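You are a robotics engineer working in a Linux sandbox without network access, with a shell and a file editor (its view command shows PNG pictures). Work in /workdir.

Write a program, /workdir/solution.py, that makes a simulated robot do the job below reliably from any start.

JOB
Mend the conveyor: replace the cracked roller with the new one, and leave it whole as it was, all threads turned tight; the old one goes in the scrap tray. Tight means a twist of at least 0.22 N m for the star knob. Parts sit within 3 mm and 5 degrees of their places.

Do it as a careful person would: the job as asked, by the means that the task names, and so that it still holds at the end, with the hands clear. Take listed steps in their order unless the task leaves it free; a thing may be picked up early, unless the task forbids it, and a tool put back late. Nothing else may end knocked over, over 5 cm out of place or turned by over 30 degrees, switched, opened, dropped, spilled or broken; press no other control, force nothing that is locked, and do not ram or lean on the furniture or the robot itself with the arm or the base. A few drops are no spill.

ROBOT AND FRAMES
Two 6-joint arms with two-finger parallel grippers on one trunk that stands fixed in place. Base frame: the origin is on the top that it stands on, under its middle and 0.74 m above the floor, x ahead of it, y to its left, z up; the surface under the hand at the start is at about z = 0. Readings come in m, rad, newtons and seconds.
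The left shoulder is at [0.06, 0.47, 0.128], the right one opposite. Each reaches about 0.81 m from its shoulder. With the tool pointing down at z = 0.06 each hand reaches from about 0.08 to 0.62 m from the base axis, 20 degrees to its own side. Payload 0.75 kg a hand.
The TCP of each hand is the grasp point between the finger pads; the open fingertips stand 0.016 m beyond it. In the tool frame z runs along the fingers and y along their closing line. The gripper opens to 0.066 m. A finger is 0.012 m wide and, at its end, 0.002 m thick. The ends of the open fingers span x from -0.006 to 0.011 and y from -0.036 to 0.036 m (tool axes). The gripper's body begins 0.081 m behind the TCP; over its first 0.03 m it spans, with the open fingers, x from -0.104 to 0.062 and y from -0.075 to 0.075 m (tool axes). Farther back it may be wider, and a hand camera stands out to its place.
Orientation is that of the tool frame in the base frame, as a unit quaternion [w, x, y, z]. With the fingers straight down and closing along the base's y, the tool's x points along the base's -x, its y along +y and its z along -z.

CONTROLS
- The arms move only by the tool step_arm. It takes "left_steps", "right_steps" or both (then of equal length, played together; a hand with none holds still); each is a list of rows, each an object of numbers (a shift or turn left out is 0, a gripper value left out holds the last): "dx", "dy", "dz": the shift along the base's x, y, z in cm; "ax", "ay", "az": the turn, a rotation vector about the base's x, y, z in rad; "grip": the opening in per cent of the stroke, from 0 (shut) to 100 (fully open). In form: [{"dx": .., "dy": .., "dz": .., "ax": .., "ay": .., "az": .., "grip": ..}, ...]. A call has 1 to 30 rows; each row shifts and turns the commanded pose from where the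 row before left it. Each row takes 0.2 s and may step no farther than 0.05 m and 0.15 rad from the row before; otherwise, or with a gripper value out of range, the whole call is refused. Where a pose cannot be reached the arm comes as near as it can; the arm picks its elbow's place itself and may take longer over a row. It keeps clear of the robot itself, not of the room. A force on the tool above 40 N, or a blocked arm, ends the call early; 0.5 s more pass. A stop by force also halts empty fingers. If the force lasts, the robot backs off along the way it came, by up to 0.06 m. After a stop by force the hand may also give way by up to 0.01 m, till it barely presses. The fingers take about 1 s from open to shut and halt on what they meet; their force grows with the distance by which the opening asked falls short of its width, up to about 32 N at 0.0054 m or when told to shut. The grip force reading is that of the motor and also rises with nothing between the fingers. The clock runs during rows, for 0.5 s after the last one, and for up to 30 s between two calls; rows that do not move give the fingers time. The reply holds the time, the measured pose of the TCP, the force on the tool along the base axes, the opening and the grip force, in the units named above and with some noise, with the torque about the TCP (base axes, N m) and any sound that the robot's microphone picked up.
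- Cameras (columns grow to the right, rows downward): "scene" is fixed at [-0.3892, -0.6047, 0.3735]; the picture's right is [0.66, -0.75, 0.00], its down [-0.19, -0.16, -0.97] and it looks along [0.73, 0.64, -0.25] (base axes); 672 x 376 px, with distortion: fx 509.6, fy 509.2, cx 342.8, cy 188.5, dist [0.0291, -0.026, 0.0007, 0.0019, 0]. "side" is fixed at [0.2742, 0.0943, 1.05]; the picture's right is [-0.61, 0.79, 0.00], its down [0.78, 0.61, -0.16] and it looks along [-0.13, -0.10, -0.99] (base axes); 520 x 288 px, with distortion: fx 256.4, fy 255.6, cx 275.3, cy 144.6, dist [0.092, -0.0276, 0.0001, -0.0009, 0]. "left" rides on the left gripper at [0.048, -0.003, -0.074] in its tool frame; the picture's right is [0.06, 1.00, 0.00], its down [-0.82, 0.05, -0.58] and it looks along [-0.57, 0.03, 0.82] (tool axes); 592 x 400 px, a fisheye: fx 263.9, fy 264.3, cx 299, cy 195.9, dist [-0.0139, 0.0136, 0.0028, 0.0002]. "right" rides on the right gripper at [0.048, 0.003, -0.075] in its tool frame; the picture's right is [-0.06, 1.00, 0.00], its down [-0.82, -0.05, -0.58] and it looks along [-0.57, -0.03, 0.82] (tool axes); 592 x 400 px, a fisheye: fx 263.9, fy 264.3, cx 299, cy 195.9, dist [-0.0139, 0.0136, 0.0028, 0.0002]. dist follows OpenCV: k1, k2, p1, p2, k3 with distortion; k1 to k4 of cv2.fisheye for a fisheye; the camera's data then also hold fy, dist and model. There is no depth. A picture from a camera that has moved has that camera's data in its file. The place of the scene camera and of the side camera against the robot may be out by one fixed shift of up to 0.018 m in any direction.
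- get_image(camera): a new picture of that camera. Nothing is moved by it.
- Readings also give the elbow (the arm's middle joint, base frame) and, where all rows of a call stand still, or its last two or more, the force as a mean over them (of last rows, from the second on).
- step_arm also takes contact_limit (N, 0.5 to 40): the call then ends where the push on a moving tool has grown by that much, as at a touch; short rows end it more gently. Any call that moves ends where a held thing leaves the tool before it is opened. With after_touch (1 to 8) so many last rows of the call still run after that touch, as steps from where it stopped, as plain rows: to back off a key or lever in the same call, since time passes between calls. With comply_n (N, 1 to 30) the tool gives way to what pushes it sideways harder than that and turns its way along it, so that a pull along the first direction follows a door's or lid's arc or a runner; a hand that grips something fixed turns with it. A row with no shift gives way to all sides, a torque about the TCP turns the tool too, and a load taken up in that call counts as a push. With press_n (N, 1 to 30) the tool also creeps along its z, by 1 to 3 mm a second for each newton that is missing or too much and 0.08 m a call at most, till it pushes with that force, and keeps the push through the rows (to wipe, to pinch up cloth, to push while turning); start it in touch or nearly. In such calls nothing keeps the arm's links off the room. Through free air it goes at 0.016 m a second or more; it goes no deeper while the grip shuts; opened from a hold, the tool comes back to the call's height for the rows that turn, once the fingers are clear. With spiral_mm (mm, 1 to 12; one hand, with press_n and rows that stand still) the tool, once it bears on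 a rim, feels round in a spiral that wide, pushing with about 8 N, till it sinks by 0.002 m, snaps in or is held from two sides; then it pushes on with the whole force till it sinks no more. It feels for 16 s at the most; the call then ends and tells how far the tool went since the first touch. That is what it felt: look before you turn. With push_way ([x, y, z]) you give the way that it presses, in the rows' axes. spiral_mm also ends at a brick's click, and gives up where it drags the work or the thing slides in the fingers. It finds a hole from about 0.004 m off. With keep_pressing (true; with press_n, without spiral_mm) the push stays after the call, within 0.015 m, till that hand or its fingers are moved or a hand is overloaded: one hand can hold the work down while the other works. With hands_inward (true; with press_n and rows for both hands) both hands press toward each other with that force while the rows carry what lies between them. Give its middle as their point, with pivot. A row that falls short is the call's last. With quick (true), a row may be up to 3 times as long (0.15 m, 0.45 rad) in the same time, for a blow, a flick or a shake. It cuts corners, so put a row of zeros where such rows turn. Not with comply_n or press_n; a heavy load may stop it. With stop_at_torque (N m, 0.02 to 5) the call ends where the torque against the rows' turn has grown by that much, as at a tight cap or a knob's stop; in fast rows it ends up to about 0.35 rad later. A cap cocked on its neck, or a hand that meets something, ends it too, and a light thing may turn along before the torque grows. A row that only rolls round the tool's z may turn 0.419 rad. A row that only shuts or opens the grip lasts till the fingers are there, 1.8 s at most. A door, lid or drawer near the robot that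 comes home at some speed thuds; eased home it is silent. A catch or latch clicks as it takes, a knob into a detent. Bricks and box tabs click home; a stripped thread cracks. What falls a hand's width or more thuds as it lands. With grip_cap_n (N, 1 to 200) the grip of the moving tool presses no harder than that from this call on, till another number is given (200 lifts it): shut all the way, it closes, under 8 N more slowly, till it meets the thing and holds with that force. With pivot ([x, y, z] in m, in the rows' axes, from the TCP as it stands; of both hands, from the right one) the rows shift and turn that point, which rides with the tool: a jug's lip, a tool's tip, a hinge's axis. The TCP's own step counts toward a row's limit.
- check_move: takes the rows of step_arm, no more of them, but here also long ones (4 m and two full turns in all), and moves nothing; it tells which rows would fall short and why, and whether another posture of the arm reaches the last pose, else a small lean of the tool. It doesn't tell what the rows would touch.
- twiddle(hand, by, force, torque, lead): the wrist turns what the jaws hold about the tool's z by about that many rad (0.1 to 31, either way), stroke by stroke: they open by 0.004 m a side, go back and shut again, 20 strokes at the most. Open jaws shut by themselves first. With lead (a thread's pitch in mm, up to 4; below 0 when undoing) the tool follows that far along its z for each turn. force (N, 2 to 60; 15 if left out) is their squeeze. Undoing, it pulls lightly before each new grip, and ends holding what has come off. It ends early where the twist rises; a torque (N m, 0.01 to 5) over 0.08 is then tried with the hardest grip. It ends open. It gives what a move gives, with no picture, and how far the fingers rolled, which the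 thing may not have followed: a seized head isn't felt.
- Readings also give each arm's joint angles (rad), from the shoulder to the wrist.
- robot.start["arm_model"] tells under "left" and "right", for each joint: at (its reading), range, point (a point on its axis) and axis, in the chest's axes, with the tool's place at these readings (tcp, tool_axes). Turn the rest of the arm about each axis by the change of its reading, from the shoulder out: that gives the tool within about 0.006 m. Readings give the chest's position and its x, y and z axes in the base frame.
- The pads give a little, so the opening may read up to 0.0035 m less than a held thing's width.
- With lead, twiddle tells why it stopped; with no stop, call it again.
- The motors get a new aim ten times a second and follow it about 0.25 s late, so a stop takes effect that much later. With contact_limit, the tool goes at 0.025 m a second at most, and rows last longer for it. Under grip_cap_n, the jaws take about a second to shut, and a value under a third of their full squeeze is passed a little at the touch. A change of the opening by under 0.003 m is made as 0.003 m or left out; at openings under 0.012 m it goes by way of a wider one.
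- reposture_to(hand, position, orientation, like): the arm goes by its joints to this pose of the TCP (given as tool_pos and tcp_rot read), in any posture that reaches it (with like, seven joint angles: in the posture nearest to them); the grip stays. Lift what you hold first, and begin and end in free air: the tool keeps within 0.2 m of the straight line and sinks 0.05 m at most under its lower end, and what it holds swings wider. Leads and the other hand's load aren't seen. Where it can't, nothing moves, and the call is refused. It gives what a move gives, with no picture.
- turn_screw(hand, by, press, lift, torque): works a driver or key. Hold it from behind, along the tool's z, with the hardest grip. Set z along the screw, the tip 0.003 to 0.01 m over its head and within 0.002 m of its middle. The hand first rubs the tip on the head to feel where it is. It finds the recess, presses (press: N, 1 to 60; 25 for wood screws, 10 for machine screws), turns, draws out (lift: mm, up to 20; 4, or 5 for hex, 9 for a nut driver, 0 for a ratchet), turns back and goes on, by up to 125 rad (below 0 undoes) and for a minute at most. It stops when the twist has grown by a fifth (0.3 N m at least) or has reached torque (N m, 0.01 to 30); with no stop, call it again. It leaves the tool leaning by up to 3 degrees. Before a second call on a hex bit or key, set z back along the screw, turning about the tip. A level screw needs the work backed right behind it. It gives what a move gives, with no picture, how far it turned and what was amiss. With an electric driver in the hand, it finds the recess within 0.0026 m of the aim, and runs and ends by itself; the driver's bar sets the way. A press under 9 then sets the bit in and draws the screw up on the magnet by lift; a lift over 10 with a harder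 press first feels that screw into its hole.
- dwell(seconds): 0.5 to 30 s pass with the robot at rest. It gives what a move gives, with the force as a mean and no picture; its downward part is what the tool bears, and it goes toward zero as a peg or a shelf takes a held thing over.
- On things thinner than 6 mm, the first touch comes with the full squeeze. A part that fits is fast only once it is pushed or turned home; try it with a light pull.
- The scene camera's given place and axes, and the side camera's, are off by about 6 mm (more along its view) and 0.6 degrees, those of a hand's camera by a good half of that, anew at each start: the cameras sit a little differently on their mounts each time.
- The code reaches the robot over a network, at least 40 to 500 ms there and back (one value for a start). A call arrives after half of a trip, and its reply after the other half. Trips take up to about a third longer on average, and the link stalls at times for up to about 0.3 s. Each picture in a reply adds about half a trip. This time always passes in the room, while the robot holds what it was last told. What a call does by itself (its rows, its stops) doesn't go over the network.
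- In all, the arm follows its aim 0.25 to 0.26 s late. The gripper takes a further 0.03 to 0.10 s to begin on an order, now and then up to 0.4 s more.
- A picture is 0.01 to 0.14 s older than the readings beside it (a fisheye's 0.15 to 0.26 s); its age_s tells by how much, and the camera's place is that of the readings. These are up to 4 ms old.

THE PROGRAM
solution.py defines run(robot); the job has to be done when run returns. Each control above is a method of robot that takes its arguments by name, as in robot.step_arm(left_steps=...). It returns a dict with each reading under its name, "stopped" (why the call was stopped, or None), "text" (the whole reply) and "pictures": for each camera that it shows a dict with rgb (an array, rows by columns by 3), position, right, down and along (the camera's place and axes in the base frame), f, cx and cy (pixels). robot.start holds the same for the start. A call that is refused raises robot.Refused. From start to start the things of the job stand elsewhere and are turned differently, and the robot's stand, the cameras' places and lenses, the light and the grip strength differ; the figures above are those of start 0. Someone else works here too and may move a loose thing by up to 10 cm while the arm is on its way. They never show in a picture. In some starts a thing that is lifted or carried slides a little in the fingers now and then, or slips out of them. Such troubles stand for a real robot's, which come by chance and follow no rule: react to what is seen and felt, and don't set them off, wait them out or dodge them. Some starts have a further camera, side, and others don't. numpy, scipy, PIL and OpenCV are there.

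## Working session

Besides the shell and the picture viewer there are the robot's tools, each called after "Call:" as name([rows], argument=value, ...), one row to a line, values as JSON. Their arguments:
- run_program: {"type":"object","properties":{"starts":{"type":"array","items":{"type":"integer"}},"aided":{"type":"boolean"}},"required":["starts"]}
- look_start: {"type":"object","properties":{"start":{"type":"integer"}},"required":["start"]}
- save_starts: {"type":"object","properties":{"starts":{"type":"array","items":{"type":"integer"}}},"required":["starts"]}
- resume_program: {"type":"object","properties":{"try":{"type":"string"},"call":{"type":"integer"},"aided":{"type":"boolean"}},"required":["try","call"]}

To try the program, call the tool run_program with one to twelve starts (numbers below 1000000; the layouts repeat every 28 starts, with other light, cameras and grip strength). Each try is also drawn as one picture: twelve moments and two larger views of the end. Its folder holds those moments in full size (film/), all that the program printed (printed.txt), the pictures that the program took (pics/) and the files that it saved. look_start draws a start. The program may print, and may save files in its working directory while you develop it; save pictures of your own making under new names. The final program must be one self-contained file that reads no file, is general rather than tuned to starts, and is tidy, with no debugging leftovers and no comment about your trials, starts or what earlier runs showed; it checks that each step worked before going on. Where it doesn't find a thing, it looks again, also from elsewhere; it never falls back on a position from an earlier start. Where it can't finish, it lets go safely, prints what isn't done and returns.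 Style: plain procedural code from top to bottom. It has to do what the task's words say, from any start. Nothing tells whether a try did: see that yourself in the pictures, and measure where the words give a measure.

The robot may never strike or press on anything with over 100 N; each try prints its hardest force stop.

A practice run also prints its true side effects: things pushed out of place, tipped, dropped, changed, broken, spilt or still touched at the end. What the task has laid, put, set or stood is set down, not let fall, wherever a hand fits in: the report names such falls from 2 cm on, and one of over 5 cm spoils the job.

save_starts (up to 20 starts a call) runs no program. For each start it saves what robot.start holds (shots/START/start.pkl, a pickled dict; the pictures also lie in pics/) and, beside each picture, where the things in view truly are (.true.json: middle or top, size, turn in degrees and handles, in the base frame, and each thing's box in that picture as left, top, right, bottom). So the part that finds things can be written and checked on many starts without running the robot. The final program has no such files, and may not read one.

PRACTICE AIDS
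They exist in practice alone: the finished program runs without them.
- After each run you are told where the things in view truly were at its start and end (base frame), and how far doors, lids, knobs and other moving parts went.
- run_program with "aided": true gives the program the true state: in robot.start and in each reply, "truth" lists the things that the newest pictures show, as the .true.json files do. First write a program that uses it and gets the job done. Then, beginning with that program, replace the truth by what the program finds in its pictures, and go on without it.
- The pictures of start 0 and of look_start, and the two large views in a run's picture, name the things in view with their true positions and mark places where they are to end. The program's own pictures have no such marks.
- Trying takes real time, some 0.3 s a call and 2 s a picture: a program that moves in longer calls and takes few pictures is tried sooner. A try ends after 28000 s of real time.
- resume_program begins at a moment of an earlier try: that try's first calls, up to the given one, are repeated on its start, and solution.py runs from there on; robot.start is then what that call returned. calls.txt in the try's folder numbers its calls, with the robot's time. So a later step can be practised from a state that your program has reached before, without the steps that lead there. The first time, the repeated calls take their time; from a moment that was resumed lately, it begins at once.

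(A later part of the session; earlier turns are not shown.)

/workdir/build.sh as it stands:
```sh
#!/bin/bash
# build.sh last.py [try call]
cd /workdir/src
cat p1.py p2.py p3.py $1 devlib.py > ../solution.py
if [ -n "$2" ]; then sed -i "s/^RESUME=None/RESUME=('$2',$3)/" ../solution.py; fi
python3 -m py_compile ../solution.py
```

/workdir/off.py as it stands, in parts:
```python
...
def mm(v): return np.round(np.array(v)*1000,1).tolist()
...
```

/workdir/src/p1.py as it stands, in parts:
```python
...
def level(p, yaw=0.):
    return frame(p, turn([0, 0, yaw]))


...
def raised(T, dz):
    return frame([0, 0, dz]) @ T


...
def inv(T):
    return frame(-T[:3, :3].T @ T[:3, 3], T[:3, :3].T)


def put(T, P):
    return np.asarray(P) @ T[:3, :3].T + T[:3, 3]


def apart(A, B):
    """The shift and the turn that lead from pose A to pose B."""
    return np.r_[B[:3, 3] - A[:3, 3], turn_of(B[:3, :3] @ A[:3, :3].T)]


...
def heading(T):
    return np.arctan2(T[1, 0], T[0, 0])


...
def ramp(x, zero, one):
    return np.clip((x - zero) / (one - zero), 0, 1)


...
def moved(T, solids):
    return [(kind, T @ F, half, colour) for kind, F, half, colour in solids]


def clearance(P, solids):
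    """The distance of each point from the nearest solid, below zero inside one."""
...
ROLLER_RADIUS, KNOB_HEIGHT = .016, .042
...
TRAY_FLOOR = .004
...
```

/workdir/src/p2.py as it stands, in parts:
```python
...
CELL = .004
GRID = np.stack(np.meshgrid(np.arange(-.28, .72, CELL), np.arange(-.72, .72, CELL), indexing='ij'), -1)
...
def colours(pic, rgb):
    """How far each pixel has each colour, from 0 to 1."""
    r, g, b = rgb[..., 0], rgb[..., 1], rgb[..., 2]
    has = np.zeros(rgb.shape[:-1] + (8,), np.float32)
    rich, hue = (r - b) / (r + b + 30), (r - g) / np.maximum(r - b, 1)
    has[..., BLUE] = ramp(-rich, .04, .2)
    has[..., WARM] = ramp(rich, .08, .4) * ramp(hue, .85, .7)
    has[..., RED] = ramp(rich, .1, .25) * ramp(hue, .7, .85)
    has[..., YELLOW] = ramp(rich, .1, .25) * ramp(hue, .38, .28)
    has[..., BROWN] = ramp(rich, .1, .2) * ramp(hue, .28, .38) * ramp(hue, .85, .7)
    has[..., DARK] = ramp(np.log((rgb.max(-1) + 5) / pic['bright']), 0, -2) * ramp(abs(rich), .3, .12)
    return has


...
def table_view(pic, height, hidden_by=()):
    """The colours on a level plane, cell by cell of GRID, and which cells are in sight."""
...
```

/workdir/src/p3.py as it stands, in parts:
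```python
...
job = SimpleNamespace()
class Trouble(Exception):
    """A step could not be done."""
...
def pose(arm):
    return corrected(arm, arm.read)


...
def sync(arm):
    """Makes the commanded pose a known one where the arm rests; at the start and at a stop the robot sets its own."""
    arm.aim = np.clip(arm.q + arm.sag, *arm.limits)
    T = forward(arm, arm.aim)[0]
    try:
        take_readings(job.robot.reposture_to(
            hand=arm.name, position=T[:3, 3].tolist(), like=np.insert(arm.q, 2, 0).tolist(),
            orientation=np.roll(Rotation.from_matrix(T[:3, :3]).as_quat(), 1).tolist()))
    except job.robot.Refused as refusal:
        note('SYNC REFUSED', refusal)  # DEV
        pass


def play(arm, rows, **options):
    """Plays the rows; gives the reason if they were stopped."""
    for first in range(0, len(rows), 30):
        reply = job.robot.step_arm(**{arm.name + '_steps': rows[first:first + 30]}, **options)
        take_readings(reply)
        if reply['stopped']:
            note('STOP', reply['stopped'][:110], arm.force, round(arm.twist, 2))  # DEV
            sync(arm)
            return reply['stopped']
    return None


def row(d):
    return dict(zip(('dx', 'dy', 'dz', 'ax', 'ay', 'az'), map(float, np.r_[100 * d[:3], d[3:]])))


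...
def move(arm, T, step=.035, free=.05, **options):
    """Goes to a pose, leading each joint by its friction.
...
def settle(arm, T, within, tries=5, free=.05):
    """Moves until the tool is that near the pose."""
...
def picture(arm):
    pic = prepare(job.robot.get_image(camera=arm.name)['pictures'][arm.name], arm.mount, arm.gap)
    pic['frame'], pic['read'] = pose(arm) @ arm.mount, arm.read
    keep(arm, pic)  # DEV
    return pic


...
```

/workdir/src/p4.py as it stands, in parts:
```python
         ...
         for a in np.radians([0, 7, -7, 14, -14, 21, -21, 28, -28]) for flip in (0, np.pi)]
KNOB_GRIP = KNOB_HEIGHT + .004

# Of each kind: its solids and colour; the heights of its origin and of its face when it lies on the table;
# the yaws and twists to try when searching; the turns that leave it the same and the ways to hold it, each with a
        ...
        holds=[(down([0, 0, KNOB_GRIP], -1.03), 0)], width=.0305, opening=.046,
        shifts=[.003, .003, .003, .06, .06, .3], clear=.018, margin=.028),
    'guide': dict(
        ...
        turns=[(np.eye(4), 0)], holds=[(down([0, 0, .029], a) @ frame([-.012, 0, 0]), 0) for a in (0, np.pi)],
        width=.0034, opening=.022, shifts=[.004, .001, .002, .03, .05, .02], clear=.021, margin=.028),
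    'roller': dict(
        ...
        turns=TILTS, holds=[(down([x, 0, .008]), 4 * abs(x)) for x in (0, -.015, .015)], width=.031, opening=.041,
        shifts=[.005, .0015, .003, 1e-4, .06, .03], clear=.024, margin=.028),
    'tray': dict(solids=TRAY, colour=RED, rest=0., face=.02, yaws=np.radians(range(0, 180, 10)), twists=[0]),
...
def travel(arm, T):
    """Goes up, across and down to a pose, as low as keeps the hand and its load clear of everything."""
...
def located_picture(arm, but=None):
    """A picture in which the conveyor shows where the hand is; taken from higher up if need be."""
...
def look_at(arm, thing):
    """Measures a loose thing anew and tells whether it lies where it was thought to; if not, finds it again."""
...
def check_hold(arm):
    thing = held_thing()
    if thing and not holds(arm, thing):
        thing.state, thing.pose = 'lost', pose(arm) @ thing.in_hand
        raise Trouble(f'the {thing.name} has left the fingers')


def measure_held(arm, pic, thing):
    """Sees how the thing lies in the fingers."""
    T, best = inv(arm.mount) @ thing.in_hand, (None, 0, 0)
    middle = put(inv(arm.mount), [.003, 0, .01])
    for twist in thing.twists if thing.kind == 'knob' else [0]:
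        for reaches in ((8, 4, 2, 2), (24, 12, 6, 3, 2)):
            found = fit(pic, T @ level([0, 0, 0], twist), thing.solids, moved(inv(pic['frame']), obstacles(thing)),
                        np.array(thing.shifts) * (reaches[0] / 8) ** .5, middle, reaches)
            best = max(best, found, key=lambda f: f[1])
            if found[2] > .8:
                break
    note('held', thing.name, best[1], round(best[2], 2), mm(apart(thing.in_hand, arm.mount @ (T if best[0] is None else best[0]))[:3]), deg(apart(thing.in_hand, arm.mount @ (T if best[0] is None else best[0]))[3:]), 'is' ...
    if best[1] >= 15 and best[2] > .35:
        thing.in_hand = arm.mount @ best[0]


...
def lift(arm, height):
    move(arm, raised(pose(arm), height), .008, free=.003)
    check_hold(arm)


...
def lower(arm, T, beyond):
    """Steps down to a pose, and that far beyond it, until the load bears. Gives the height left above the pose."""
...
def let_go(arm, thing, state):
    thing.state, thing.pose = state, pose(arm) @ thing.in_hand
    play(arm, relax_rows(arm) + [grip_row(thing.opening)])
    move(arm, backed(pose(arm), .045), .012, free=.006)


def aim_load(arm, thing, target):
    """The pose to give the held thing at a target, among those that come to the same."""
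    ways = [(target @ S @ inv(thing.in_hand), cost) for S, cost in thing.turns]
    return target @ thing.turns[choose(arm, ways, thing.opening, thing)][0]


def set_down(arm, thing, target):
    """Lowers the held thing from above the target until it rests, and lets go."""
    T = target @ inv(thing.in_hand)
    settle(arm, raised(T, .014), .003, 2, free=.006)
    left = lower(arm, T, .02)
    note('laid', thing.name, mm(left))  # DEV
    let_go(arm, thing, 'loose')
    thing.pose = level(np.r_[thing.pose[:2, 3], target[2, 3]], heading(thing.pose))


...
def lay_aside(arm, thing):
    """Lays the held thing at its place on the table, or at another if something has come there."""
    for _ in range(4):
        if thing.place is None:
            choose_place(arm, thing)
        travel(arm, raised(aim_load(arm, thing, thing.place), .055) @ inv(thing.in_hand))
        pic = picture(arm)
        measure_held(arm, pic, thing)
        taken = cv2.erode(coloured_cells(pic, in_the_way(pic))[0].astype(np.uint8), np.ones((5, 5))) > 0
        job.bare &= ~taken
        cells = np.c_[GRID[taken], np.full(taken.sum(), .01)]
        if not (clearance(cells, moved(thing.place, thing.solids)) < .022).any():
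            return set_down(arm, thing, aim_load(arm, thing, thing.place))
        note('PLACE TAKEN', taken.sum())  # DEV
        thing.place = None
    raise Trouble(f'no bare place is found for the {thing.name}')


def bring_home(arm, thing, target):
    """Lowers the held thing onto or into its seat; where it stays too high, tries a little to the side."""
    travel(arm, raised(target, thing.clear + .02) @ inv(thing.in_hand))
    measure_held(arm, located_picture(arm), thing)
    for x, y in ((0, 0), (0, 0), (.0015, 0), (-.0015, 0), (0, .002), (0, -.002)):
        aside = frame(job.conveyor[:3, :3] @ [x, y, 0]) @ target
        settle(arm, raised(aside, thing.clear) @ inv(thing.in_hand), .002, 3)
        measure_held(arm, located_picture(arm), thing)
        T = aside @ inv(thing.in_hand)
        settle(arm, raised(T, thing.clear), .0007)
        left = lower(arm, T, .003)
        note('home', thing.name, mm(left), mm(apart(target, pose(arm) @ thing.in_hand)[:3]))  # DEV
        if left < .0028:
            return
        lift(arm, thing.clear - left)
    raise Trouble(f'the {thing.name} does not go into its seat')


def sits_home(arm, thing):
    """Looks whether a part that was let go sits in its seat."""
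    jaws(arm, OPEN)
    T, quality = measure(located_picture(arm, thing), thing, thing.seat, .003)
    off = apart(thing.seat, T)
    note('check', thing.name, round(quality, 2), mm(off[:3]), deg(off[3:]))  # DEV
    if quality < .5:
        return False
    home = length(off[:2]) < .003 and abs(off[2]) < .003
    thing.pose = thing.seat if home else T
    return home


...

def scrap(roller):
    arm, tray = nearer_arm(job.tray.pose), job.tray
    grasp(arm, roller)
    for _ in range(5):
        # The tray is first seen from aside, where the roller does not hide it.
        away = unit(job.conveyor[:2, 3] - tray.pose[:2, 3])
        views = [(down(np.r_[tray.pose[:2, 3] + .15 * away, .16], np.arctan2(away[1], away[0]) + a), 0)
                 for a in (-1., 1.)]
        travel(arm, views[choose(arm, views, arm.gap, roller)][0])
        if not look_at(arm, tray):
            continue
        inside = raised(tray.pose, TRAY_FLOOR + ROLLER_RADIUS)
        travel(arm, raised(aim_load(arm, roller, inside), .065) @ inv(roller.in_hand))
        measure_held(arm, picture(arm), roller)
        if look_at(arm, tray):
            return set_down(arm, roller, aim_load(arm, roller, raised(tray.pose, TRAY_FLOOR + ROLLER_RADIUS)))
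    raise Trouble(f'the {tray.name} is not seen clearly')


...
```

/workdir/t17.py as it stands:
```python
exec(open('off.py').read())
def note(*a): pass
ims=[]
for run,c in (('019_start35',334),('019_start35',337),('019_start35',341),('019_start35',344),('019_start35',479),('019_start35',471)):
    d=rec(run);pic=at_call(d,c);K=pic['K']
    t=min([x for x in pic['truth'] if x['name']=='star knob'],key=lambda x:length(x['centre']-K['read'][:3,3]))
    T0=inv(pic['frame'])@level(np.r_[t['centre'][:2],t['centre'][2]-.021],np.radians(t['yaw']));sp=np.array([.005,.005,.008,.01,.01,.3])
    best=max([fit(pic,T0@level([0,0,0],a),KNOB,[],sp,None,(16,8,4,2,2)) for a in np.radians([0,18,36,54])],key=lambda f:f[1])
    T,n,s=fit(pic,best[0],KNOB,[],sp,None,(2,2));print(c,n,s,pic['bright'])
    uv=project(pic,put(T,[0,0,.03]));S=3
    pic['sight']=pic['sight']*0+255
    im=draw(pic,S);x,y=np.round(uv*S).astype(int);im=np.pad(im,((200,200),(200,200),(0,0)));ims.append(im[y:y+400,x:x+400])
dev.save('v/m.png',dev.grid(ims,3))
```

View /workdir/v/m.png

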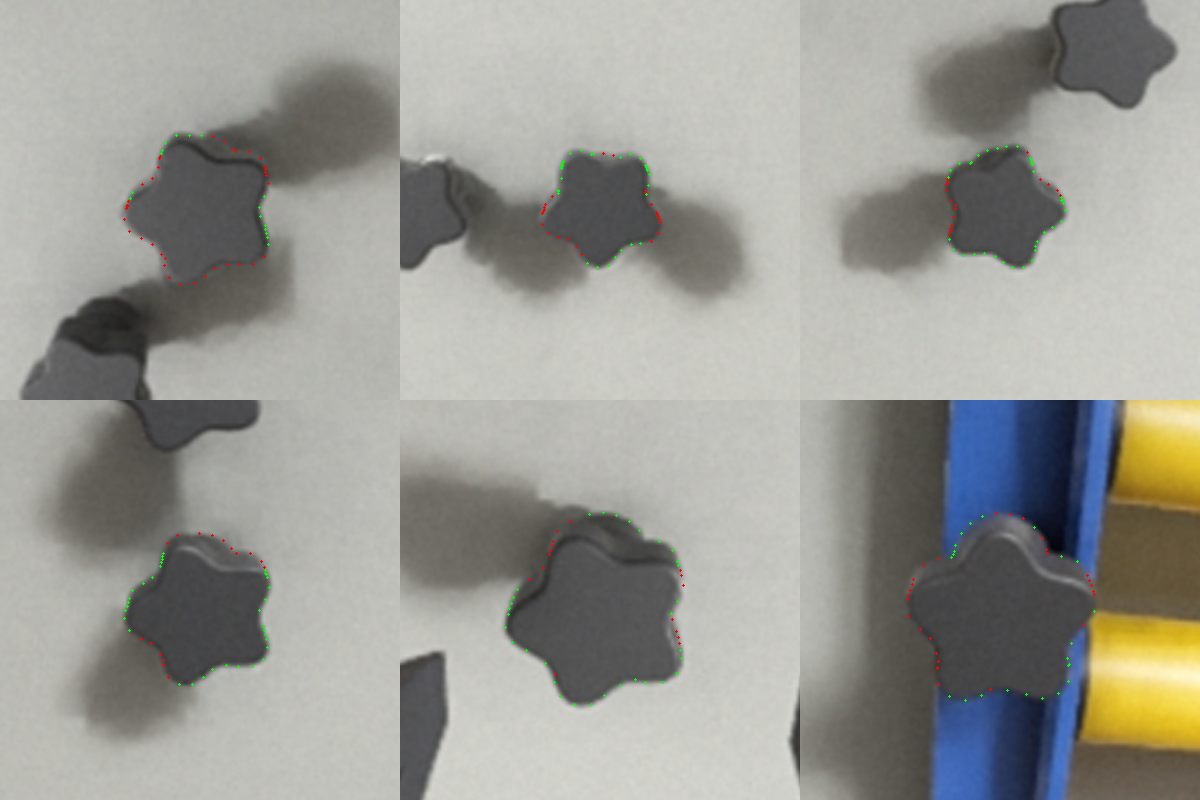

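```bash
cd /workdir; cp -r src old/src_019; python3 - <<'EOF'
import re
def sub(f,a,b,n=1):
    s=open(f).read(); assert s.count(a)>=1,(f,a); open(f,'w').write(s.replace(a,b) if n==0 else s.replace(a,b,n))
sub('src/p2.py',"has[..., DARK] = ramp(np.log(","has[..., DARK] = 1.6 * ramp(np.log(")
sub('src/p2.py','"""How far each pixel has each colour, from 0 to 1."""','"""How far each pixel has each colour, from 0 to about 1."""')
sub('src/p4.py',"shifts=[.003, .003, .003, .06, .06, .3], clear=.018","shifts=[.002, .002, .002, .025, .025, .3], clear=.019")
sub('src/p4.py',"""        thing.in_hand = arm.mount @ best[0]
""","""        T = arm.mount @ best[0]
        # A knob's turn about its own axis does not matter.
        thing.in_hand = T @ level([0, 0, 0], heading(inv(T) @ thing.in_hand) * (thing.kind == 'knob'))
""")
a=open('src/p4.py').read()
i=a.index('def bring_home');j=a.index('def sits_home')
a=a[:i]+'''def bring_home(arm, thing, target):
    """Lowers the held thing onto or into its seat; where it stays too high, feels round for the hole or notch."""
    travel(arm, raised(target, thing.clear + .02) @ inv(thing.in_hand))
    measure_held(arm, located_picture(arm), thing)
    for _ in range(4):
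        settle(arm, raised(target, thing.clear + .004) @ inv(thing.in_hand), .002, 3)
        measure_held(arm, located_picture(arm), thing)
        T = target @ inv(thing.in_hand)
        settle(arm, raised(T, thing.clear), .0007, free=.006)
        left = lower(arm, T, .003)
        note('home', thing.name, mm(left), mm(apart(target, pose(arm) @ thing.in_hand)[:3]))  # DEV
        if HOME < left < thing.rim + HOME:
            play(arm, [row(np.zeros(6))] * 3, press_n=5, spiral_mm=3)
            check_hold(arm)
            T[:2, 3] = pose(arm)[:2, 3]
            left = lower(arm, T, .003)
            note('home FELT', thing.name, mm(left), mm(apart(target, pose(arm) @ thing.in_hand)[:3]))  # DEV
        if left < HOME:
            return
        lift(arm, thing.clear + .004 - left)
    raise Trouble(f'the {thing.name} does not go into its seat')


'''+a[j:]
open('src/p4.py','w').write(a)
sub('src/p4.py',"clear=.019, margin","rim=.006, clear=.019, margin")
sub('src/p4.py',"clear=.021, margin","rim=.016, clear=.021, margin")
sub('src/p4.py',"clear=.024, margin","rim=.008, clear=.024, margin")
sub('src/p4.py',"KNOB_GRIP = KNOB_HEIGHT + .004\n","KNOB_GRIP = KNOB_HEIGHT + .004\nHOME = .003\n")
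sub('src/p3.py',"""        if reply['stopped']:
            note('STOP', reply['stopped'][:110], arm.force, round(arm.twist, 2))  # DEV
""","""        if reply['stopped'] or 'press_n' in options:
            note('STOP', (reply['stopped'] or '')[:110], arm.force, round(arm.twist, 2))  # DEV
""")
sub('src/p3.py',"""    except job.robot.Refused as refusal:
        note('SYNC REFUSED', refusal)  # DEV
""","""    except job.robot.Refused:
        note('SYNC REFUSED')  # DEV
""")
EOF
python3 t17.py
```

```text
334 35 0.6730769230769231 186.0
337 45 0.7894736842105263 201.0
341 49 0.9423076923076923 209.0
344 49 0.9607843137254902 193.0
479 37 0.7708333333333334 220.0
471 27 0.5294117647058824 187.0
```

```bash
cd /workdir; grep -h "laid" runs/019*/o.txt | awk '{print $(NF-1),$NF}' | tr '\n' ';'; python3 - <<'EOF'
def sub(f,a,b,n=1):
    s=open(f).read(); assert s.count(a)>=1,(f,a); open(f,'w').write(s.replace(a,b) if n==0 else s.replace(a,b,n))
sub('src/p4.py','''    """Lowers the held thing from above the target until it rests, and lets go."""
    T = target @ inv(thing.in_hand)
    settle(arm, raised(T, .014), .003, 2, free=.006)
    left = lower(arm, T, .02)
    note('laid', thing.name, mm(left))  # DEV
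    let_go(arm, thing, 'loose')
    thing.pose = level(np.r_[thing.pose[:2, 3], target[2, 3]], heading(thing.pose))
''','''    """Lowers the held thing until it rests, and lets go. Keeps it and tells so if it comes to rest too high."""
    T = target @ inv(thing.in_hand)
    move(arm, raised(T, .016), .008, free=.006, contact_limit=20)
    left = lower(arm, T, .02)
    note('laid', thing.name, mm(left))  # DEV
    if left > .012:
        lift(arm, .03)
        return False
    let_go(arm, thing, 'loose')
    thing.pose = level(np.r_[thing.pose[:2, 3], target[2, 3]], heading(thing.pose))
    return True
''')
sub('src/p4.py','''        if not (clearance(cells, moved(thing.place, thing.solids)) < .022).any():
            return set_down(arm, thing, aim_load(arm, thing, thing.place))
        note('PLACE TAKEN', taken.sum())  # DEV
''','''        if (clearance(cells, moved(thing.place, thing.solids)) > .022).all():
            if set_down(arm, thing, aim_load(arm, thing, thing.place)):
                return
            job.bare &= clearance(np.dstack([GRID, 0 * GRID[..., 0]]), moved(thing.place, thing.solids)) > .02
        note('PLACE TAKEN', taken.sum())  # DEV
''')
sub('src/p4.py','''def scrap(roller):
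''','''def lies_in_tray(arm, roller):
    inside = abs(put(inv(job.tray.pose), np.dstack([GRID, 0 * GRID[..., 0]]))[..., :2]) < [.085, .045]
    area = table_view(picture(arm), .03)[0][inside.all(-1), roller.sought].sum() * CELL ** 2
    note('in tray', round(area * 1e4, 1))  # DEV
    return area > .0005


def scrap(roller):
''')
sub('src/p4.py','''        if look_at(arm, tray):
            return set_down(arm, roller, aim_load(arm, roller, raised(tray.pose, TRAY_FLOOR + ROLLER_RADIUS)))
    raise Trouble(f'the {tray.name} is not seen clearly')
''','''        if look_at(arm, tray) and set_down(
                arm, roller, aim_load(arm, roller, raised(tray.pose, TRAY_FLOOR + ROLLER_RADIUS))):
            if lies_in_tray(arm, roller):
                return
            roller.state = 'lost'
            break
    raise Trouble(f'the {roller.name} is not in the {tray.name}')
''')
EOF
./build.sh p4.py
```

```text
knob 0.8;knob 0.5;guide -0.9;guide -2.5;roller 1.7;knob -1.0;knob -1.0;guide 0.1;guide -4.3;roller 1.2;knob 0.7;knob -0.2;guide -0.4;guide -0.4;roller -0.1;knob 2.2;knob 0.8;guide -0.6;guide 0.1;roller 1.7;
```

Call:
run_program(starts=[58,66,67,59,60,79,61,77,72,81,80,82], aided=true)

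```text
start 58: the program ran to its end; ended at 725 s after 508 calls; force stops 0; side effects: none; picture: runs/023_start58/film.png
truly, at the start (base frame, m): yellow roller middle [0.23, -0.03, 0.046], turned -90.0 degrees; yellow roller middle [0.23, -0.09, 0.046], turned -90.0 degrees; new roller middle [0.373, -0.086, 0.016], turned -171.0 degrees; yellow roller middle [0.23, -0.21, 0.046], turned -90.0 degrees; side guide middle [0.3, -0.12, 0.063], turned -90.0 degrees; side guide middle [0.16, -0.12, 0.063], turned 90.0 degrees; star knob middle [0.302, -0.121, 0.075], turned -90.0 degrees; star knob middle [0.158, -0.121, 0.075], turned -90.0 degrees; cracked roller middle [0.23, -0.15, 0.046], turned -90.0 degrees; scrap top [0.228, 0.159, 0.004], turned -67.0 degrees; scrap tray middle [0.228, 0.159, 0.018], turned -67.0 degrees; leaflet middle [0.535, -0.214, 0.133], turned -96.0 degrees
truly, at the end (base frame, m): yellow roller middle [0.23, -0.03, 0.046], turned -90.0 degrees; yellow roller middle [0.23, -0.09, 0.046], turned -90.0 degrees; new roller middle [0.23, -0.15, 0.045], turned -90.0 degrees; yellow roller middle [0.23, -0.21, 0.046], turned -90.0 degrees; side guide middle [0.3, -0.12, 0.063], turned -90.0 degrees; side guide middle [0.16, -0.12, 0.063], turned 90.0 degrees; star knob middle [0.302, -0.121, 0.075], turned -86.0 degrees; star knob middle [-0.086, -0.076, 0.021], turned -16.0 degrees; cracked roller middle [0.231, 0.164, 0.02], turned -157.0 degrees; scrap top [0.228, 0.159, 0.004], turned -67.0 degrees; scrap tray middle [0.228, 0.159, 0.018], turned -67.0 degrees
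Given up: the fingers do not get round the near knob. Not done: put on near knob
real 1209 cpu 65 pics 52

start 66: the program ran to its end; ended at 856 s after 536 calls; force stops 0; side effects: none; picture: runs/023_start66/film.png
truly, at the start (base frame, m): yellow roller middle [0.28, 0.02, 0.046], turned -90.0 degrees; yellow roller middle [0.28, -0.04, 0.046], turned -90.0 degrees; new roller middle [0.43, -0.137, 0.016], turned -179.0 degrees; yellow roller middle [0.28, -0.16, 0.046], turned -90.0 degrees; side guide middle [0.35, -0.07, 0.063], turned -90.0 degrees; side guide middle [0.21, -0.07, 0.063], turned 90.0 degrees; star knob middle [0.352, -0.071, 0.075], turned -90.0 degrees; star knob middle [0.208, -0.071, 0.075], turned -90.0 degrees; cracked roller middle [0.28, -0.1, 0.046], turned -90.0 degrees; scrap top [0.343, 0.256, 0.004], turned -99.0 degrees; scrap tray middle [0.343, 0.256, 0.018], turned -99.0 degrees; leaflet middle [0.59, -0.106, 0.133], turned -87.0 degrees
truly, at the end (base frame, m): yellow roller middle [0.28, 0.02, 0.046], turned -90.0 degrees; yellow roller middle [0.28, -0.04, 0.046], turned -90.0 degrees; new roller middle [0.28, -0.1, 0.045], turned -90.0 degrees; yellow roller middle [0.28, -0.16, 0.046], turned -90.0 degrees; side guide middle [0.35, -0.07, 0.063], turned -90.0 degrees; side guide middle [0.21, -0.07, 0.063], turned 90.0 degrees; star knob middle [0.352, -0.071, 0.075], turned -86.0 degrees; star knob middle [0.209, -0.07, 0.075], turned -11.0 degrees; cracked roller middle [0.345, 0.255, 0.02], turned 171.0 degrees; scrap top [0.343, 0.256, 0.004], turned -99.0 degrees; scrap tray middle [0.343, 0.256, 0.018], turned -99.0 degrees
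The conveyor is mended.
real 1354 cpu 51 pics 52

start 67: the program ran to its end; ended at 823 s after 478 calls; force stops 0; side effects: none; picture: runs/023_start67/film.png
truly, at the start (base frame, m): yellow roller middle [0.18, 0.07, 0.046], turned -90.0 degrees; yellow roller middle [0.18, 0.01, 0.046], turned -90.0 degrees; new roller middle [0.302, -0.07, 0.016], turned 179.0 degrees; yellow roller middle [0.18, -0.11, 0.046], turned -90.0 degrees; side guide middle [0.25, -0.02, 0.063], turned -90.0 degrees; side guide middle [0.11, -0.02, 0.063], turned 90.0 degrees; star knob middle [0.252, -0.021, 0.075], turned -90.0 degrees; star knob middle [0.108, -0.021, 0.075], turned -90.0 degrees; cracked roller middle [0.18, -0.05, 0.046], turned -90.0 degrees; scrap top [0.268, 0.211, 0.004], turned -117.0 degrees; leaflet middle [0.446, -0.15, 0.133], turned -92.0 degrees; scrap tray middle [0.268, 0.211, 0.018], turned -117.0 degrees
truly, at the end (base frame, m): yellow roller middle [0.18, 0.07, 0.046], turned -90.0 degrees; yellow roller middle [0.18, 0.01, 0.046], turned -90.0 degrees; new roller middle [0.18, -0.05, 0.045], turned 90.0 degrees; yellow roller middle [0.18, -0.11, 0.046], turned -90.0 degrees; side guide middle [0.25, -0.02, 0.063], turned -90.0 degrees; side guide middle [0.11, -0.019, 0.063], turned 90.0 degrees; star knob middle [0.252, -0.021, 0.075], turned -83.0 degrees; star knob middle [0.108, -0.021, 0.075], turned -85.0 degrees; cracked roller middle [0.267, 0.211, 0.02], turned 153.0 degrees; scrap top [0.268, 0.211, 0.004], turned -117.0 degrees; scrap tray middle [0.268, 0.211, 0.018], turned -117.0 degrees; leaflet middle [0.446, -0.15, 0.133], turned -92.0 degrees
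The conveyor is mended.
real 1335 cpu 50 pics 44

start 59: the program ran to its end; ended at 931 s after 523 calls; force stops 0; side effects: none; picture: runs/023_start59/film.png
truly, at the start (base frame, m): yellow roller middle [0.18, 0.02, 0.046], turned -90.0 degrees; yellow roller middle [0.18, -0.04, 0.046], turned -90.0 degrees; new roller middle [0.041, -0.256, 0.016], turned -71.0 degrees; yellow roller middle [0.18, -0.16, 0.046], turned -90.0 degrees; side guide middle [0.25, -0.07, 0.063], turned -90.0 degrees; side guide middle [0.11, -0.07, 0.063], turned 90.0 degrees; star knob middle [0.252, -0.071, 0.075], turned -90.0 degrees; star knob middle [0.108, -0.071, 0.075], turned -90.0 degrees; cracked roller middle [0.18, -0.1, 0.046], turned -90.0 degrees; scrap top [0.24, 0.195, 0.004], turned -70.0 degrees; leaflet middle [0.444, -0.15, 0.133], turned -104.0 degrees; scrap tray middle [0.24, 0.195, 0.018], turned -70.0 degrees
truly, at the end (base frame, m): yellow roller middle [0.18, 0.02, 0.046], turned -90.0 degrees; yellow roller middle [0.18, -0.04, 0.046], turned -90.0 degrees; new roller middle [0.179, -0.1, 0.046], turned -90.0 degrees; yellow roller middle [0.181, -0.16, 0.045], turned -90.0 degrees; side guide middle [0.25, -0.07, 0.063], turned -90.0 degrees; side guide middle [0.11, -0.07, 0.063], turned 90.0 degrees; star knob middle [0.253, -0.07, 0.075], turned -13.0 degrees; star knob middle [0.109, -0.07, 0.075], turned -13.0 degrees; cracked roller middle [0.245, 0.193, 0.02], turned -160.0 degrees; scrap top [0.24, 0.195, 0.004], turned -70.0 degrees; scrap tray middle [0.24, 0.195, 0.018], turned -70.0 degrees; leaflet middle [0.444, -0.15, 0.133], turned -104.0 degrees
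The conveyor is mended.
real 1420 cpu 51 pics 49

start 60: the program ran to its end; ended at 882 s after 465 calls; force stops 0; side effects: none; picture: runs/023_start60/film.png
truly, at the start (base frame, m): yellow roller middle [0.18, 0.07, 0.046], turned -90.0 degrees; yellow roller middle [0.18, 0.01, 0.046], turned -90.0 degrees; new roller middle [0.055, -0.194, 0.016], turned 137.0 degrees; yellow roller middle [0.18, -0.11, 0.046], turned -90.0 degrees; side guide middle [0.25, -0.02, 0.063], turned -90.0 degrees; side guide middle [0.11, -0.02, 0.063], turned 90.0 degrees; star knob middle [0.252, -0.021, 0.075], turned -90.0 degrees; star knob middle [0.108, -0.021, 0.075], turned -90.0 degrees; cracked roller middle [0.18, -0.05, 0.046], turned -90.0 degrees; scrap top [0.246, 0.254, 0.004], turned -97.0 degrees; leaflet middle [0.467, -0.084, 0.133], turned -93.0 degrees; scrap tray middle [0.246, 0.254, 0.018], turned -97.0 degrees
truly, at the end (base frame, m): yellow roller middle [0.18, 0.07, 0.046], turned -90.0 degrees; yellow roller middle [0.18, 0.01, 0.046], turned -90.0 degrees; new roller middle [0.18, -0.05, 0.045], turned 90.0 degrees; yellow roller middle [0.18, -0.11, 0.046], turned -90.0 degrees; side guide middle [0.25, -0.02, 0.063], turned -90.0 degrees; side guide middle [0.11, -0.02, 0.063], turned 90.0 degrees; star knob middle [0.252, -0.021, 0.075], turned -83.0 degrees; star knob middle [0.107, -0.021, 0.075], turned -118.0 degrees; cracked roller middle [0.243, 0.252, 0.02], turned 172.0 degrees; scrap top [0.246, 0.254, 0.004], turned -97.0 degrees; scrap tray middle [0.246, 0.254, 0.018], turned -97.0 degrees; leaflet middle [0.467, -0.084, 0.133], turned -93.0 degrees
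The conveyor is mended.
real 1423 cpu 63 pics 47

start 79: the program ran to its end; ended at 306 s after 164 calls; force stops 0; side effects: rl guide1 is still touched; picture: runs/023_start79/film.png
truly, at the start (base frame, m): yellow roller middle [0.18, 0.07, 0.046], turned -90.0 degrees; yellow roller middle [0.18, 0.01, 0.046], turned -90.0 degrees; new roller middle [0.004, -0.199, 0.016], turned 69.0 degrees; yellow roller middle [0.18, -0.11, 0.046], turned -90.0 degrees; side guide middle [0.25, -0.02, 0.063], turned -90.0 degrees; side guide middle [0.11, -0.02, 0.063], turned 90.0 degrees; star knob middle [0.252, -0.021, 0.075], turned -90.0 degrees; star knob middle [0.108, -0.021, 0.075], turned -90.0 degrees; cracked roller middle [0.18, -0.05, 0.046], turned -90.0 degrees; scrap top [0.137, 0.241, 0.004], turned -59.0 degrees; leaflet middle [0.45, -0.063, 0.133], turned -90.0 degrees; scrap tray middle [0.137, 0.241, 0.018], turned -59.0 degrees
truly, at the end (base frame, m): yellow roller middle [0.18, 0.07, 0.046], turned -90.0 degrees; yellow roller middle [0.18, 0.01, 0.046], turned -90.0 degrees; new roller middle [0.004, -0.199, 0.016], turned 69.0 degrees; yellow roller middle [0.18, -0.11, 0.046], turned -90.0 degrees; side guide middle [0.25, -0.02, 0.063], turned -90.0 degrees; side guide middle [0.164, -0.136, 0.366], turned 78.0 degrees; star knob middle [0.099, -0.214, 0.021], turned -11.0 degrees; star knob middle [0.037, -0.134, 0.021], turned -28.0 degrees; cracked roller middle [0.18, -0.05, 0.046], turned -90.0 degrees; scrap top [0.137, 0.241, 0.004], turned -59.0 degrees; scrap tray middle [0.137, 0.241, 0.018], turned -59.0 degrees; leaflet middle [0.45, -0.063, 0.133], turned -90.0 degrees
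Given up: there is no room to lay the near guide. Not done: take off near guide, take off far guide, scrap cracked roller, put in new roller, put in far guide, put in near guide, put on far knob, put on near knob
The hand could not be cleared: there is no room to lay the near guide.
real 653 cpu 42 pics 13

start 61: the program ran to its end; ended at 864 s after 456 calls; force stops 0; side effects: none; picture: runs/023_start61/film.png
truly, at the start (base frame, m): yellow roller middle [0.18, -0.03, 0.046], turned -90.0 degrees; yellow roller middle [0.18, -0.09, 0.046], turned -90.0 degrees; new roller middle [0.201, -0.29, 0.016], turned -90.0 degrees; yellow roller middle [0.18, -0.21, 0.046], turned -90.0 degrees; side guide middle [0.25, -0.12, 0.063], turned -90.0 degrees; side guide middle [0.11, -0.12, 0.063], turned 90.0 degrees; star knob middle [0.252, -0.121, 0.075], turned -90.0 degrees; star knob middle [0.108, -0.121, 0.075], turned -90.0 degrees; cracked roller middle [0.18, -0.15, 0.046], turned -90.0 degrees; scrap top [0.242, 0.165, 0.004], turned -100.0 degrees; leaflet middle [0.43, -0.23, 0.133], turned -91.0 degrees; scrap tray middle [0.242, 0.165, 0.018], turned -100.0 degrees
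truly, at the end (base frame, m): yellow roller middle [0.18, -0.03, 0.046], turned -90.0 degrees; yellow roller middle [0.18, -0.09, 0.046], turned -90.0 degrees; new roller middle [0.18, -0.15, 0.046], turned -90.0 degrees; yellow roller middle [0.18, -0.21, 0.046], turned -90.0 degrees; side guide middle [0.25, -0.119, 0.063], turned -90.0 degrees; side guide middle [0.11, -0.119, 0.063], turned 90.0 degrees; star knob middle [0.253, -0.12, 0.075], turned -12.0 degrees; star knob middle [0.109, -0.12, 0.075], turned -25.0 degrees; cracked roller middle [0.246, 0.163, 0.02], turned 170.0 degrees; scrap top [0.242, 0.165, 0.004], turned -100.0 degrees; leaflet middle [0.43, -0.23, 0.133], turned -91.0 degrees; scrap tray middle [0.242, 0.165, 0.018], turned -100.0 degrees
The conveyor is mended.
real 1317 cpu 48 pics 44

start 77: the program ran to its end; ended at 812 s after 505 calls; force stops 0; side effects: none; picture: runs/023_start77/film.png
truly, at the start (base frame, m): yellow roller middle [0.18, -0.03, 0.046], turned -90.0 degrees; yellow roller middle [0.18, -0.09, 0.046], turned -90.0 degrees; new roller middle [0.132, -0.273, 0.016], turned -107.0 degrees; yellow roller middle [0.18, -0.21, 0.046], turned -90.0 degrees; side guide middle [0.25, -0.12, 0.063], turned -90.0 degrees; side guide middle [0.11, -0.12, 0.063], turned 90.0 degrees; star knob middle [0.252, -0.121, 0.075], turned -90.0 degrees; star knob middle [0.108, -0.121, 0.075], turned -90.0 degrees; cracked roller middle [0.18, -0.15, 0.046], turned -90.0 degrees; scrap top [0.269, 0.1, 0.004], turned -93.0 degrees; leaflet middle [0.471, -0.157, 0.133], turned -94.0 degrees
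truly, at the end (base frame, m): yellow roller middle [0.18, -0.03, 0.046], turned -90.0 degrees; yellow roller middle [0.18, -0.09, 0.046], turned -90.0 degrees; new roller middle [0.18, -0.15, 0.045], turned -90.0 degrees; yellow roller middle [0.18, -0.21, 0.046], turned -90.0 degrees; side guide middle [0.25, -0.12, 0.063], turned -90.0 degrees; side guide middle [0.11, -0.12, 0.063], turned 90.0 degrees; star knob middle [0.253, -0.12, 0.075], turned -13.0 degrees; star knob middle [0.109, -0.12, 0.075], turned -14.0 degrees; cracked roller middle [0.267, 0.099, 0.02], turned 178.0 degrees; scrap top [0.269, 0.1, 0.004], turned -93.0 degrees; leaflet middle [0.471, -0.157, 0.133], turned -94.0 degrees; scrap tray middle [0.269, 0.1, 0.018], turned -93.0 degrees
The conveyor is mended.
real 1310 cpu 50 pics 45

start 72: the program ran to its end; ended at 1129 s after 785 calls; force stops 0; side effects: none; picture: runs/023_start72/film.png
truly, at the start (base frame, m): yellow roller middle [0.18, 0.02, 0.046], turned -90.0 degrees; yellow roller middle [0.18, -0.04, 0.046], turned -90.0 degrees; new roller middle [0.209, -0.415, 0.016], turned -120.0 degrees; yellow roller middle [0.18, -0.16, 0.046], turned -90.0 degrees; side guide middle [0.25, -0.07, 0.063], turned -90.0 degrees; side guide middle [0.11, -0.07, 0.063], turned 90.0 degrees; star knob middle [0.252, -0.071, 0.075], turned -90.0 degrees; star knob middle [0.108, -0.071, 0.075], turned -90.0 degrees; cracked roller middle [0.18, -0.1, 0.046], turned -90.0 degrees; scrap top [0.168, 0.19, 0.004], turned -91.0 degrees; leaflet middle [0.452, -0.081, 0.133], turned -88.0 degrees; scrap tray middle [0.168, 0.19, 0.018], turned -91.0 degrees
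truly, at the end (base frame, m): yellow roller middle [0.18, 0.02, 0.046], turned -90.0 degrees; yellow roller middle [0.169, 0.174, 0.02], turned 178.0 degrees; new roller middle [0.209, -0.415, 0.016], turned -120.0 degrees; yellow roller middle [0.015, 0.16, 0.016], turned 92.0 degrees; side guide middle [-0.028, -0.22, 0.013], turned -91.0 degrees; side guide middle [0.03, -0.218, 0.013], turned 89.0 degrees; star knob middle [0.252, -0.286, 0.021], turned -83.0 degrees; star knob middle [-0.083, -0.174, 0.021], turned -28.0 degrees; cracked roller middle [0.18, -0.1, 0.045], turned -90.0 degrees; scrap top [0.168, 0.185, 0.004], turned -91.0 degrees; scrap tray middle [0.168, 0.185, 0.018], turned -91.0 degrees; leaflet middle [0.452, -0.081, 0.133], turned -88.0 degrees
Given up: the cracked roller is not in the scrap tray. Not done: scrap cracked roller, put in new roller, put in far guide, put in near guide, put on far knob, put on near knob
real 1824 cpu 97 pics 148

start 81: the program ran to its end; ended at 779 s after 485 calls; force stops 0; side effects: none; picture: runs/023_start81/film.png
truly, at the start (base frame, m): yellow roller middle [0.33, 0.07, 0.046], turned -90.0 degrees; yellow roller middle [0.33, 0.01, 0.046], turned -90.0 degrees; new roller middle [0.119, -0.168, 0.016], turned 13.0 degrees; yellow roller middle [0.33, -0.11, 0.046], turned -90.0 degrees; side guide middle [0.4, -0.02, 0.063], turned -90.0 degrees; side guide middle [0.26, -0.02, 0.063], turned 90.0 degrees; star knob middle [0.402, -0.021, 0.075], turned -90.0 degrees; star knob middle [0.258, -0.021, 0.075], turned -90.0 degrees; cracked roller middle [0.33, -0.05, 0.046], turned -90.0 degrees; scrap top [0.288, 0.217, 0.004], turned -64.0 degrees; scrap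 tray middle [0.288, 0.217, 0.018], turned -64.0 degrees; leaflet middle [0.559, -0.132, 0.133], turned -96.0 degrees
truly, at the end (base frame, m): yellow roller middle [0.33, 0.07, 0.046], turned -90.0 degrees; yellow roller middle [0.33, 0.01, 0.046], turned -90.0 degrees; new roller middle [0.331, -0.05, 0.046], turned 90.0 degrees; yellow roller middle [0.33, -0.11, 0.046], turned -90.0 degrees; side guide middle [0.4, -0.02, 0.063], turned -90.0 degrees; side guide middle [0.26, -0.02, 0.063], turned 90.0 degrees; star knob middle [0.403, -0.02, 0.075], turned -11.0 degrees; star knob middle [0.259, -0.02, 0.075], turned -13.0 degrees; cracked roller middle [0.292, 0.221, 0.02], turned -154.0 degrees; scrap top [0.288, 0.217, 0.004], turned -64.0 degrees; scrap tray middle [0.288, 0.217, 0.018], turned -64.0 degrees; leaflet middle [0.559, -0.132, 0.133], turned -96.0 degrees
The conveyor is mended.
real 1260 cpu 42 pics 44

start 80: the program ran to its end; ended at 972 s after 460 calls; force stops 0; side effects: none; picture: runs/023_start80/film.png
truly, at the start (base frame, m): yellow roller middle [0.33, 0.17, 0.046], turned -90.0 degrees; yellow roller middle [0.33, 0.11, 0.046], turned -90.0 degrees; new roller middle [0.164, -0.122, 0.016], turned 92.0 degrees; yellow roller middle [0.33, -0.01, 0.046], turned -90.0 degrees; side guide middle [0.4, 0.08, 0.063], turned -90.0 degrees; side guide middle [0.26, 0.08, 0.063], turned 90.0 degrees; star knob middle [0.402, 0.079, 0.075], turned -90.0 degrees; star knob middle [0.258, 0.079, 0.075], turned -90.0 degrees; cracked roller middle [0.33, 0.05, 0.046], turned -90.0 degrees; scrap top [0.377, 0.334, 0.004], turned -107.0 degrees; scrap tray middle [0.377, 0.334, 0.018], turned -107.0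 degrees; leaflet middle [0.636, 0.076, 0.133], turned -86.0 degrees
truly, at the end (base frame, m): yellow roller middle [0.33, 0.17, 0.046], turned -90.0 degrees; yellow roller middle [0.33, 0.11, 0.046], turned -90.0 degrees; new roller middle [0.33, 0.05, 0.045], turned 90.0 degrees; yellow roller middle [0.33, -0.01, 0.046], turned -90.0 degrees; side guide middle [0.4, 0.08, 0.063], turned -90.0 degrees; side guide middle [0.26, 0.08, 0.063], turned 90.0 degrees; star knob middle [0.403, 0.081, 0.075], turned 59.0 degrees; star knob middle [0.257, 0.081, 0.075], turned 129.0 degrees; cracked roller middle [0.382, 0.332, 0.02], turned -17.0 degrees; scrap top [0.377, 0.334, 0.004], turned -107.0 degrees; scrap tray middle [0.377, 0.334, 0.018], turned -107.0 degrees
The conveyor is mended.
real 1405 cpu 45 pics 44

start 82: the program ran to its end; ended at 834 s after 480 calls; force stops 0; side effects: none; picture: runs/023_start82/film.png
truly, at the start (base frame, m): yellow roller middle [0.33, 0.17, 0.046], turned -90.0 degrees; yellow roller middle [0.33, 0.11, 0.046], turned -90.0 degrees; new roller middle [0.387, -0.23, 0.016], turned 39.0 degrees; yellow roller middle [0.33, -0.01, 0.046], turned -90.0 degrees; side guide middle [0.4, 0.08, 0.063], turned -90.0 degrees; side guide middle [0.26, 0.08, 0.063], turned 90.0 degrees; star knob middle [0.402, 0.079, 0.075], turned -90.0 degrees; star knob middle [0.258, 0.079, 0.075], turned -90.0 degrees; cracked roller middle [0.33, 0.05, 0.046], turned -90.0 degrees; scrap top [0.388, 0.409, 0.004], turned -120.0 degrees; scrap tray middle [0.388, 0.409, 0.018], turned -120.0 degrees; leaflet middle [0.566, -0.07, 0.133], turned -88.0 degrees
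truly, at the end (base frame, m): yellow roller middle [0.33, 0.17, 0.046], turned -90.0 degrees; yellow roller middle [0.33, 0.11, 0.046], turned -90.0 degrees; new roller middle [0.33, 0.05, 0.045], turned 90.0 degrees; yellow roller middle [0.33, -0.01, 0.046], turned -90.0 degrees; side guide middle [0.4, 0.08, 0.063], turned -90.0 degrees; side guide middle [0.26, 0.08, 0.063], turned 90.0 degrees; star knob middle [0.401, 0.081, 0.075], turned 134.0 degrees; star knob middle [0.259, 0.08, 0.075], turned -14.0 degrees; cracked roller middle [0.394, 0.404, 0.02], turned -30.0 degrees; scrap top [0.388, 0.409, 0.004], turned -120.0 degrees; scrap tray middle [0.388, 0.409, 0.018], turned -120.0 degrees
The conveyor is mended.
real 1271 cpu 49 pics 50
```

```bash
cd /workdir; for s in 58 66 67 59 60 79 61 77 72 81 80 82; do echo == $s; grep -E "TROUBLE|FAILED|FELT|PLACE|REFUSED|SOUND|in tray" runs/023_start$s/o.txt | cut -c1-130 | head -14; grep -E " home " runs/023_start$s/o.txt | grep -v FELT| awk '{printf "%s %s %s; ", $4,$5,$6}'; echo; done
```

```text
== 58
180 311.6 TROUBLE the left hand was stopped on its way
210 351.3 in tray 25.5
213 355.6 TROUBLE the left hand was stopped on its way
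397 614.4 SYNC REFUSED
408 625.9 TROUBLE the fingers do not get round the near knob
417 635.4 SYNC REFUSED
427 645.8 TROUBLE the fingers do not get round the near knob
431 648.8 SYNC REFUSED
436 653.7 SYNC REFUSED
446 664.5 TROUBLE the fingers do not get round the near knob
450 667.3 SYNC REFUSED
455 672.1 SYNC REFUSED
465 682.7 TROUBLE the fingers do not get round the near knob
469 685.9 SYNC REFUSED
new roller -0.2; far guide -3.0; near guide -1.1; far knob 1.6; 
== 66
72 140.8 TROUBLE the near knob has left the fingers
247 414.3 in tray 29.2
337 529.8 TROUBLE the near guide has left the fingers
new roller -1.1; far guide -0.7; near guide 0.4; far knob 0.9; near knob 1.1; 
== 67
209 377.7 in tray 30.3
new roller -0.9; far guide -0.4; near guide 0.4; far knob 1.0; near knob 0.1; 
== 59
175 336.7 PLACE TAKEN 0
219 405.1 in tray 31.1
331 583.1 home FELT near guide 2.0 [-2.8, -0.8, 2.1]
335 588.3 TROUBLE the near guide does not sit right
new roller -0.6; far guide 0.9; near guide 3.3; near guide -7.3; far knob 1.3; near knob 1.1; 
== 60
165 335.7 PLACE TAKEN 72
169 344.9 PLACE TAKEN 93
177 366.2 PLACE TAKEN 13
217 437.9 in tray 30.8
new roller -0.1; far guide 0.7; near guide -3.6; far knob 0.7; near knob 2.4; 
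== 79
151 268.0 PLACE TAKEN 30
158 285.3 PLACE TAKEN 23
158 285.3 TROUBLE there is no room to lay the near guide
159 291.2 TROUBLE there is no room to lay the near guide
160 294.0 TROUBLE there is no room to lay the near guide
161 297.0 TROUBLE there is no room to lay the near guide
162 300.2 TROUBLE there is no room to lay the near guide
163 303.2 TROUBLE there is no room to lay the near guide

== 61
202 395.3 in tray 30.4
269 496.1 home FELT far guide 0.2 [1.4, -1.3, 0.2]
408 750.2 home FELT near knob 1.2 [-0.2, -1.4, 1.3]
new roller -0.1; far guide 15.1; near guide -1.1; far knob 1.4; near knob 5.1; 
== 77
189 331.4 TROUBLE the left hand was stopped on its way
195 338.7 TROUBLE the left hand was stopped on its way
201 346.2 TROUBLE the left hand was stopped on its way
238 394.0 in tray 30.5
new roller -0.6; far guide -2.7; near guide -0.2; far knob 1.4; near knob 1.4; 
== 72
176 309.5 locate FAILED 32 0.12
207 347.0 in tray 4.3
207 347.0 TROUBLE the cracked roller is not in the scrap tray
427 671.8 TROUBLE the cracked roller is not in the scrap tray
514 783.5 TROUBLE the cracked roller is not in the scrap tray
601 892.6 TROUBLE the cracked roller is not in the scrap tray
686 999.6 TROUBLE the cracked roller is not in the scrap tray
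771 1106.0 TROUBLE the cracked roller is not in the scrap tray

== 81
219 371.1 in tray 27.8
new roller -1.3; far guide 0.2; near guide -0.9; far knob 1.3; near knob 1.2; 
== 80
207 450.2 in tray 31.5
310 627.9 home FELT near guide -0.6 [-3.4, -0.8, -0.6]
new roller 0.2; far guide -1.0; near guide 13.9; far knob 1.5; near knob 0.9; 
== 82
213 376.6 in tray 26.2
new roller 2.2; far guide -1.2; near guide 0.3; far knob 1.3; near knob 1.5; 
```

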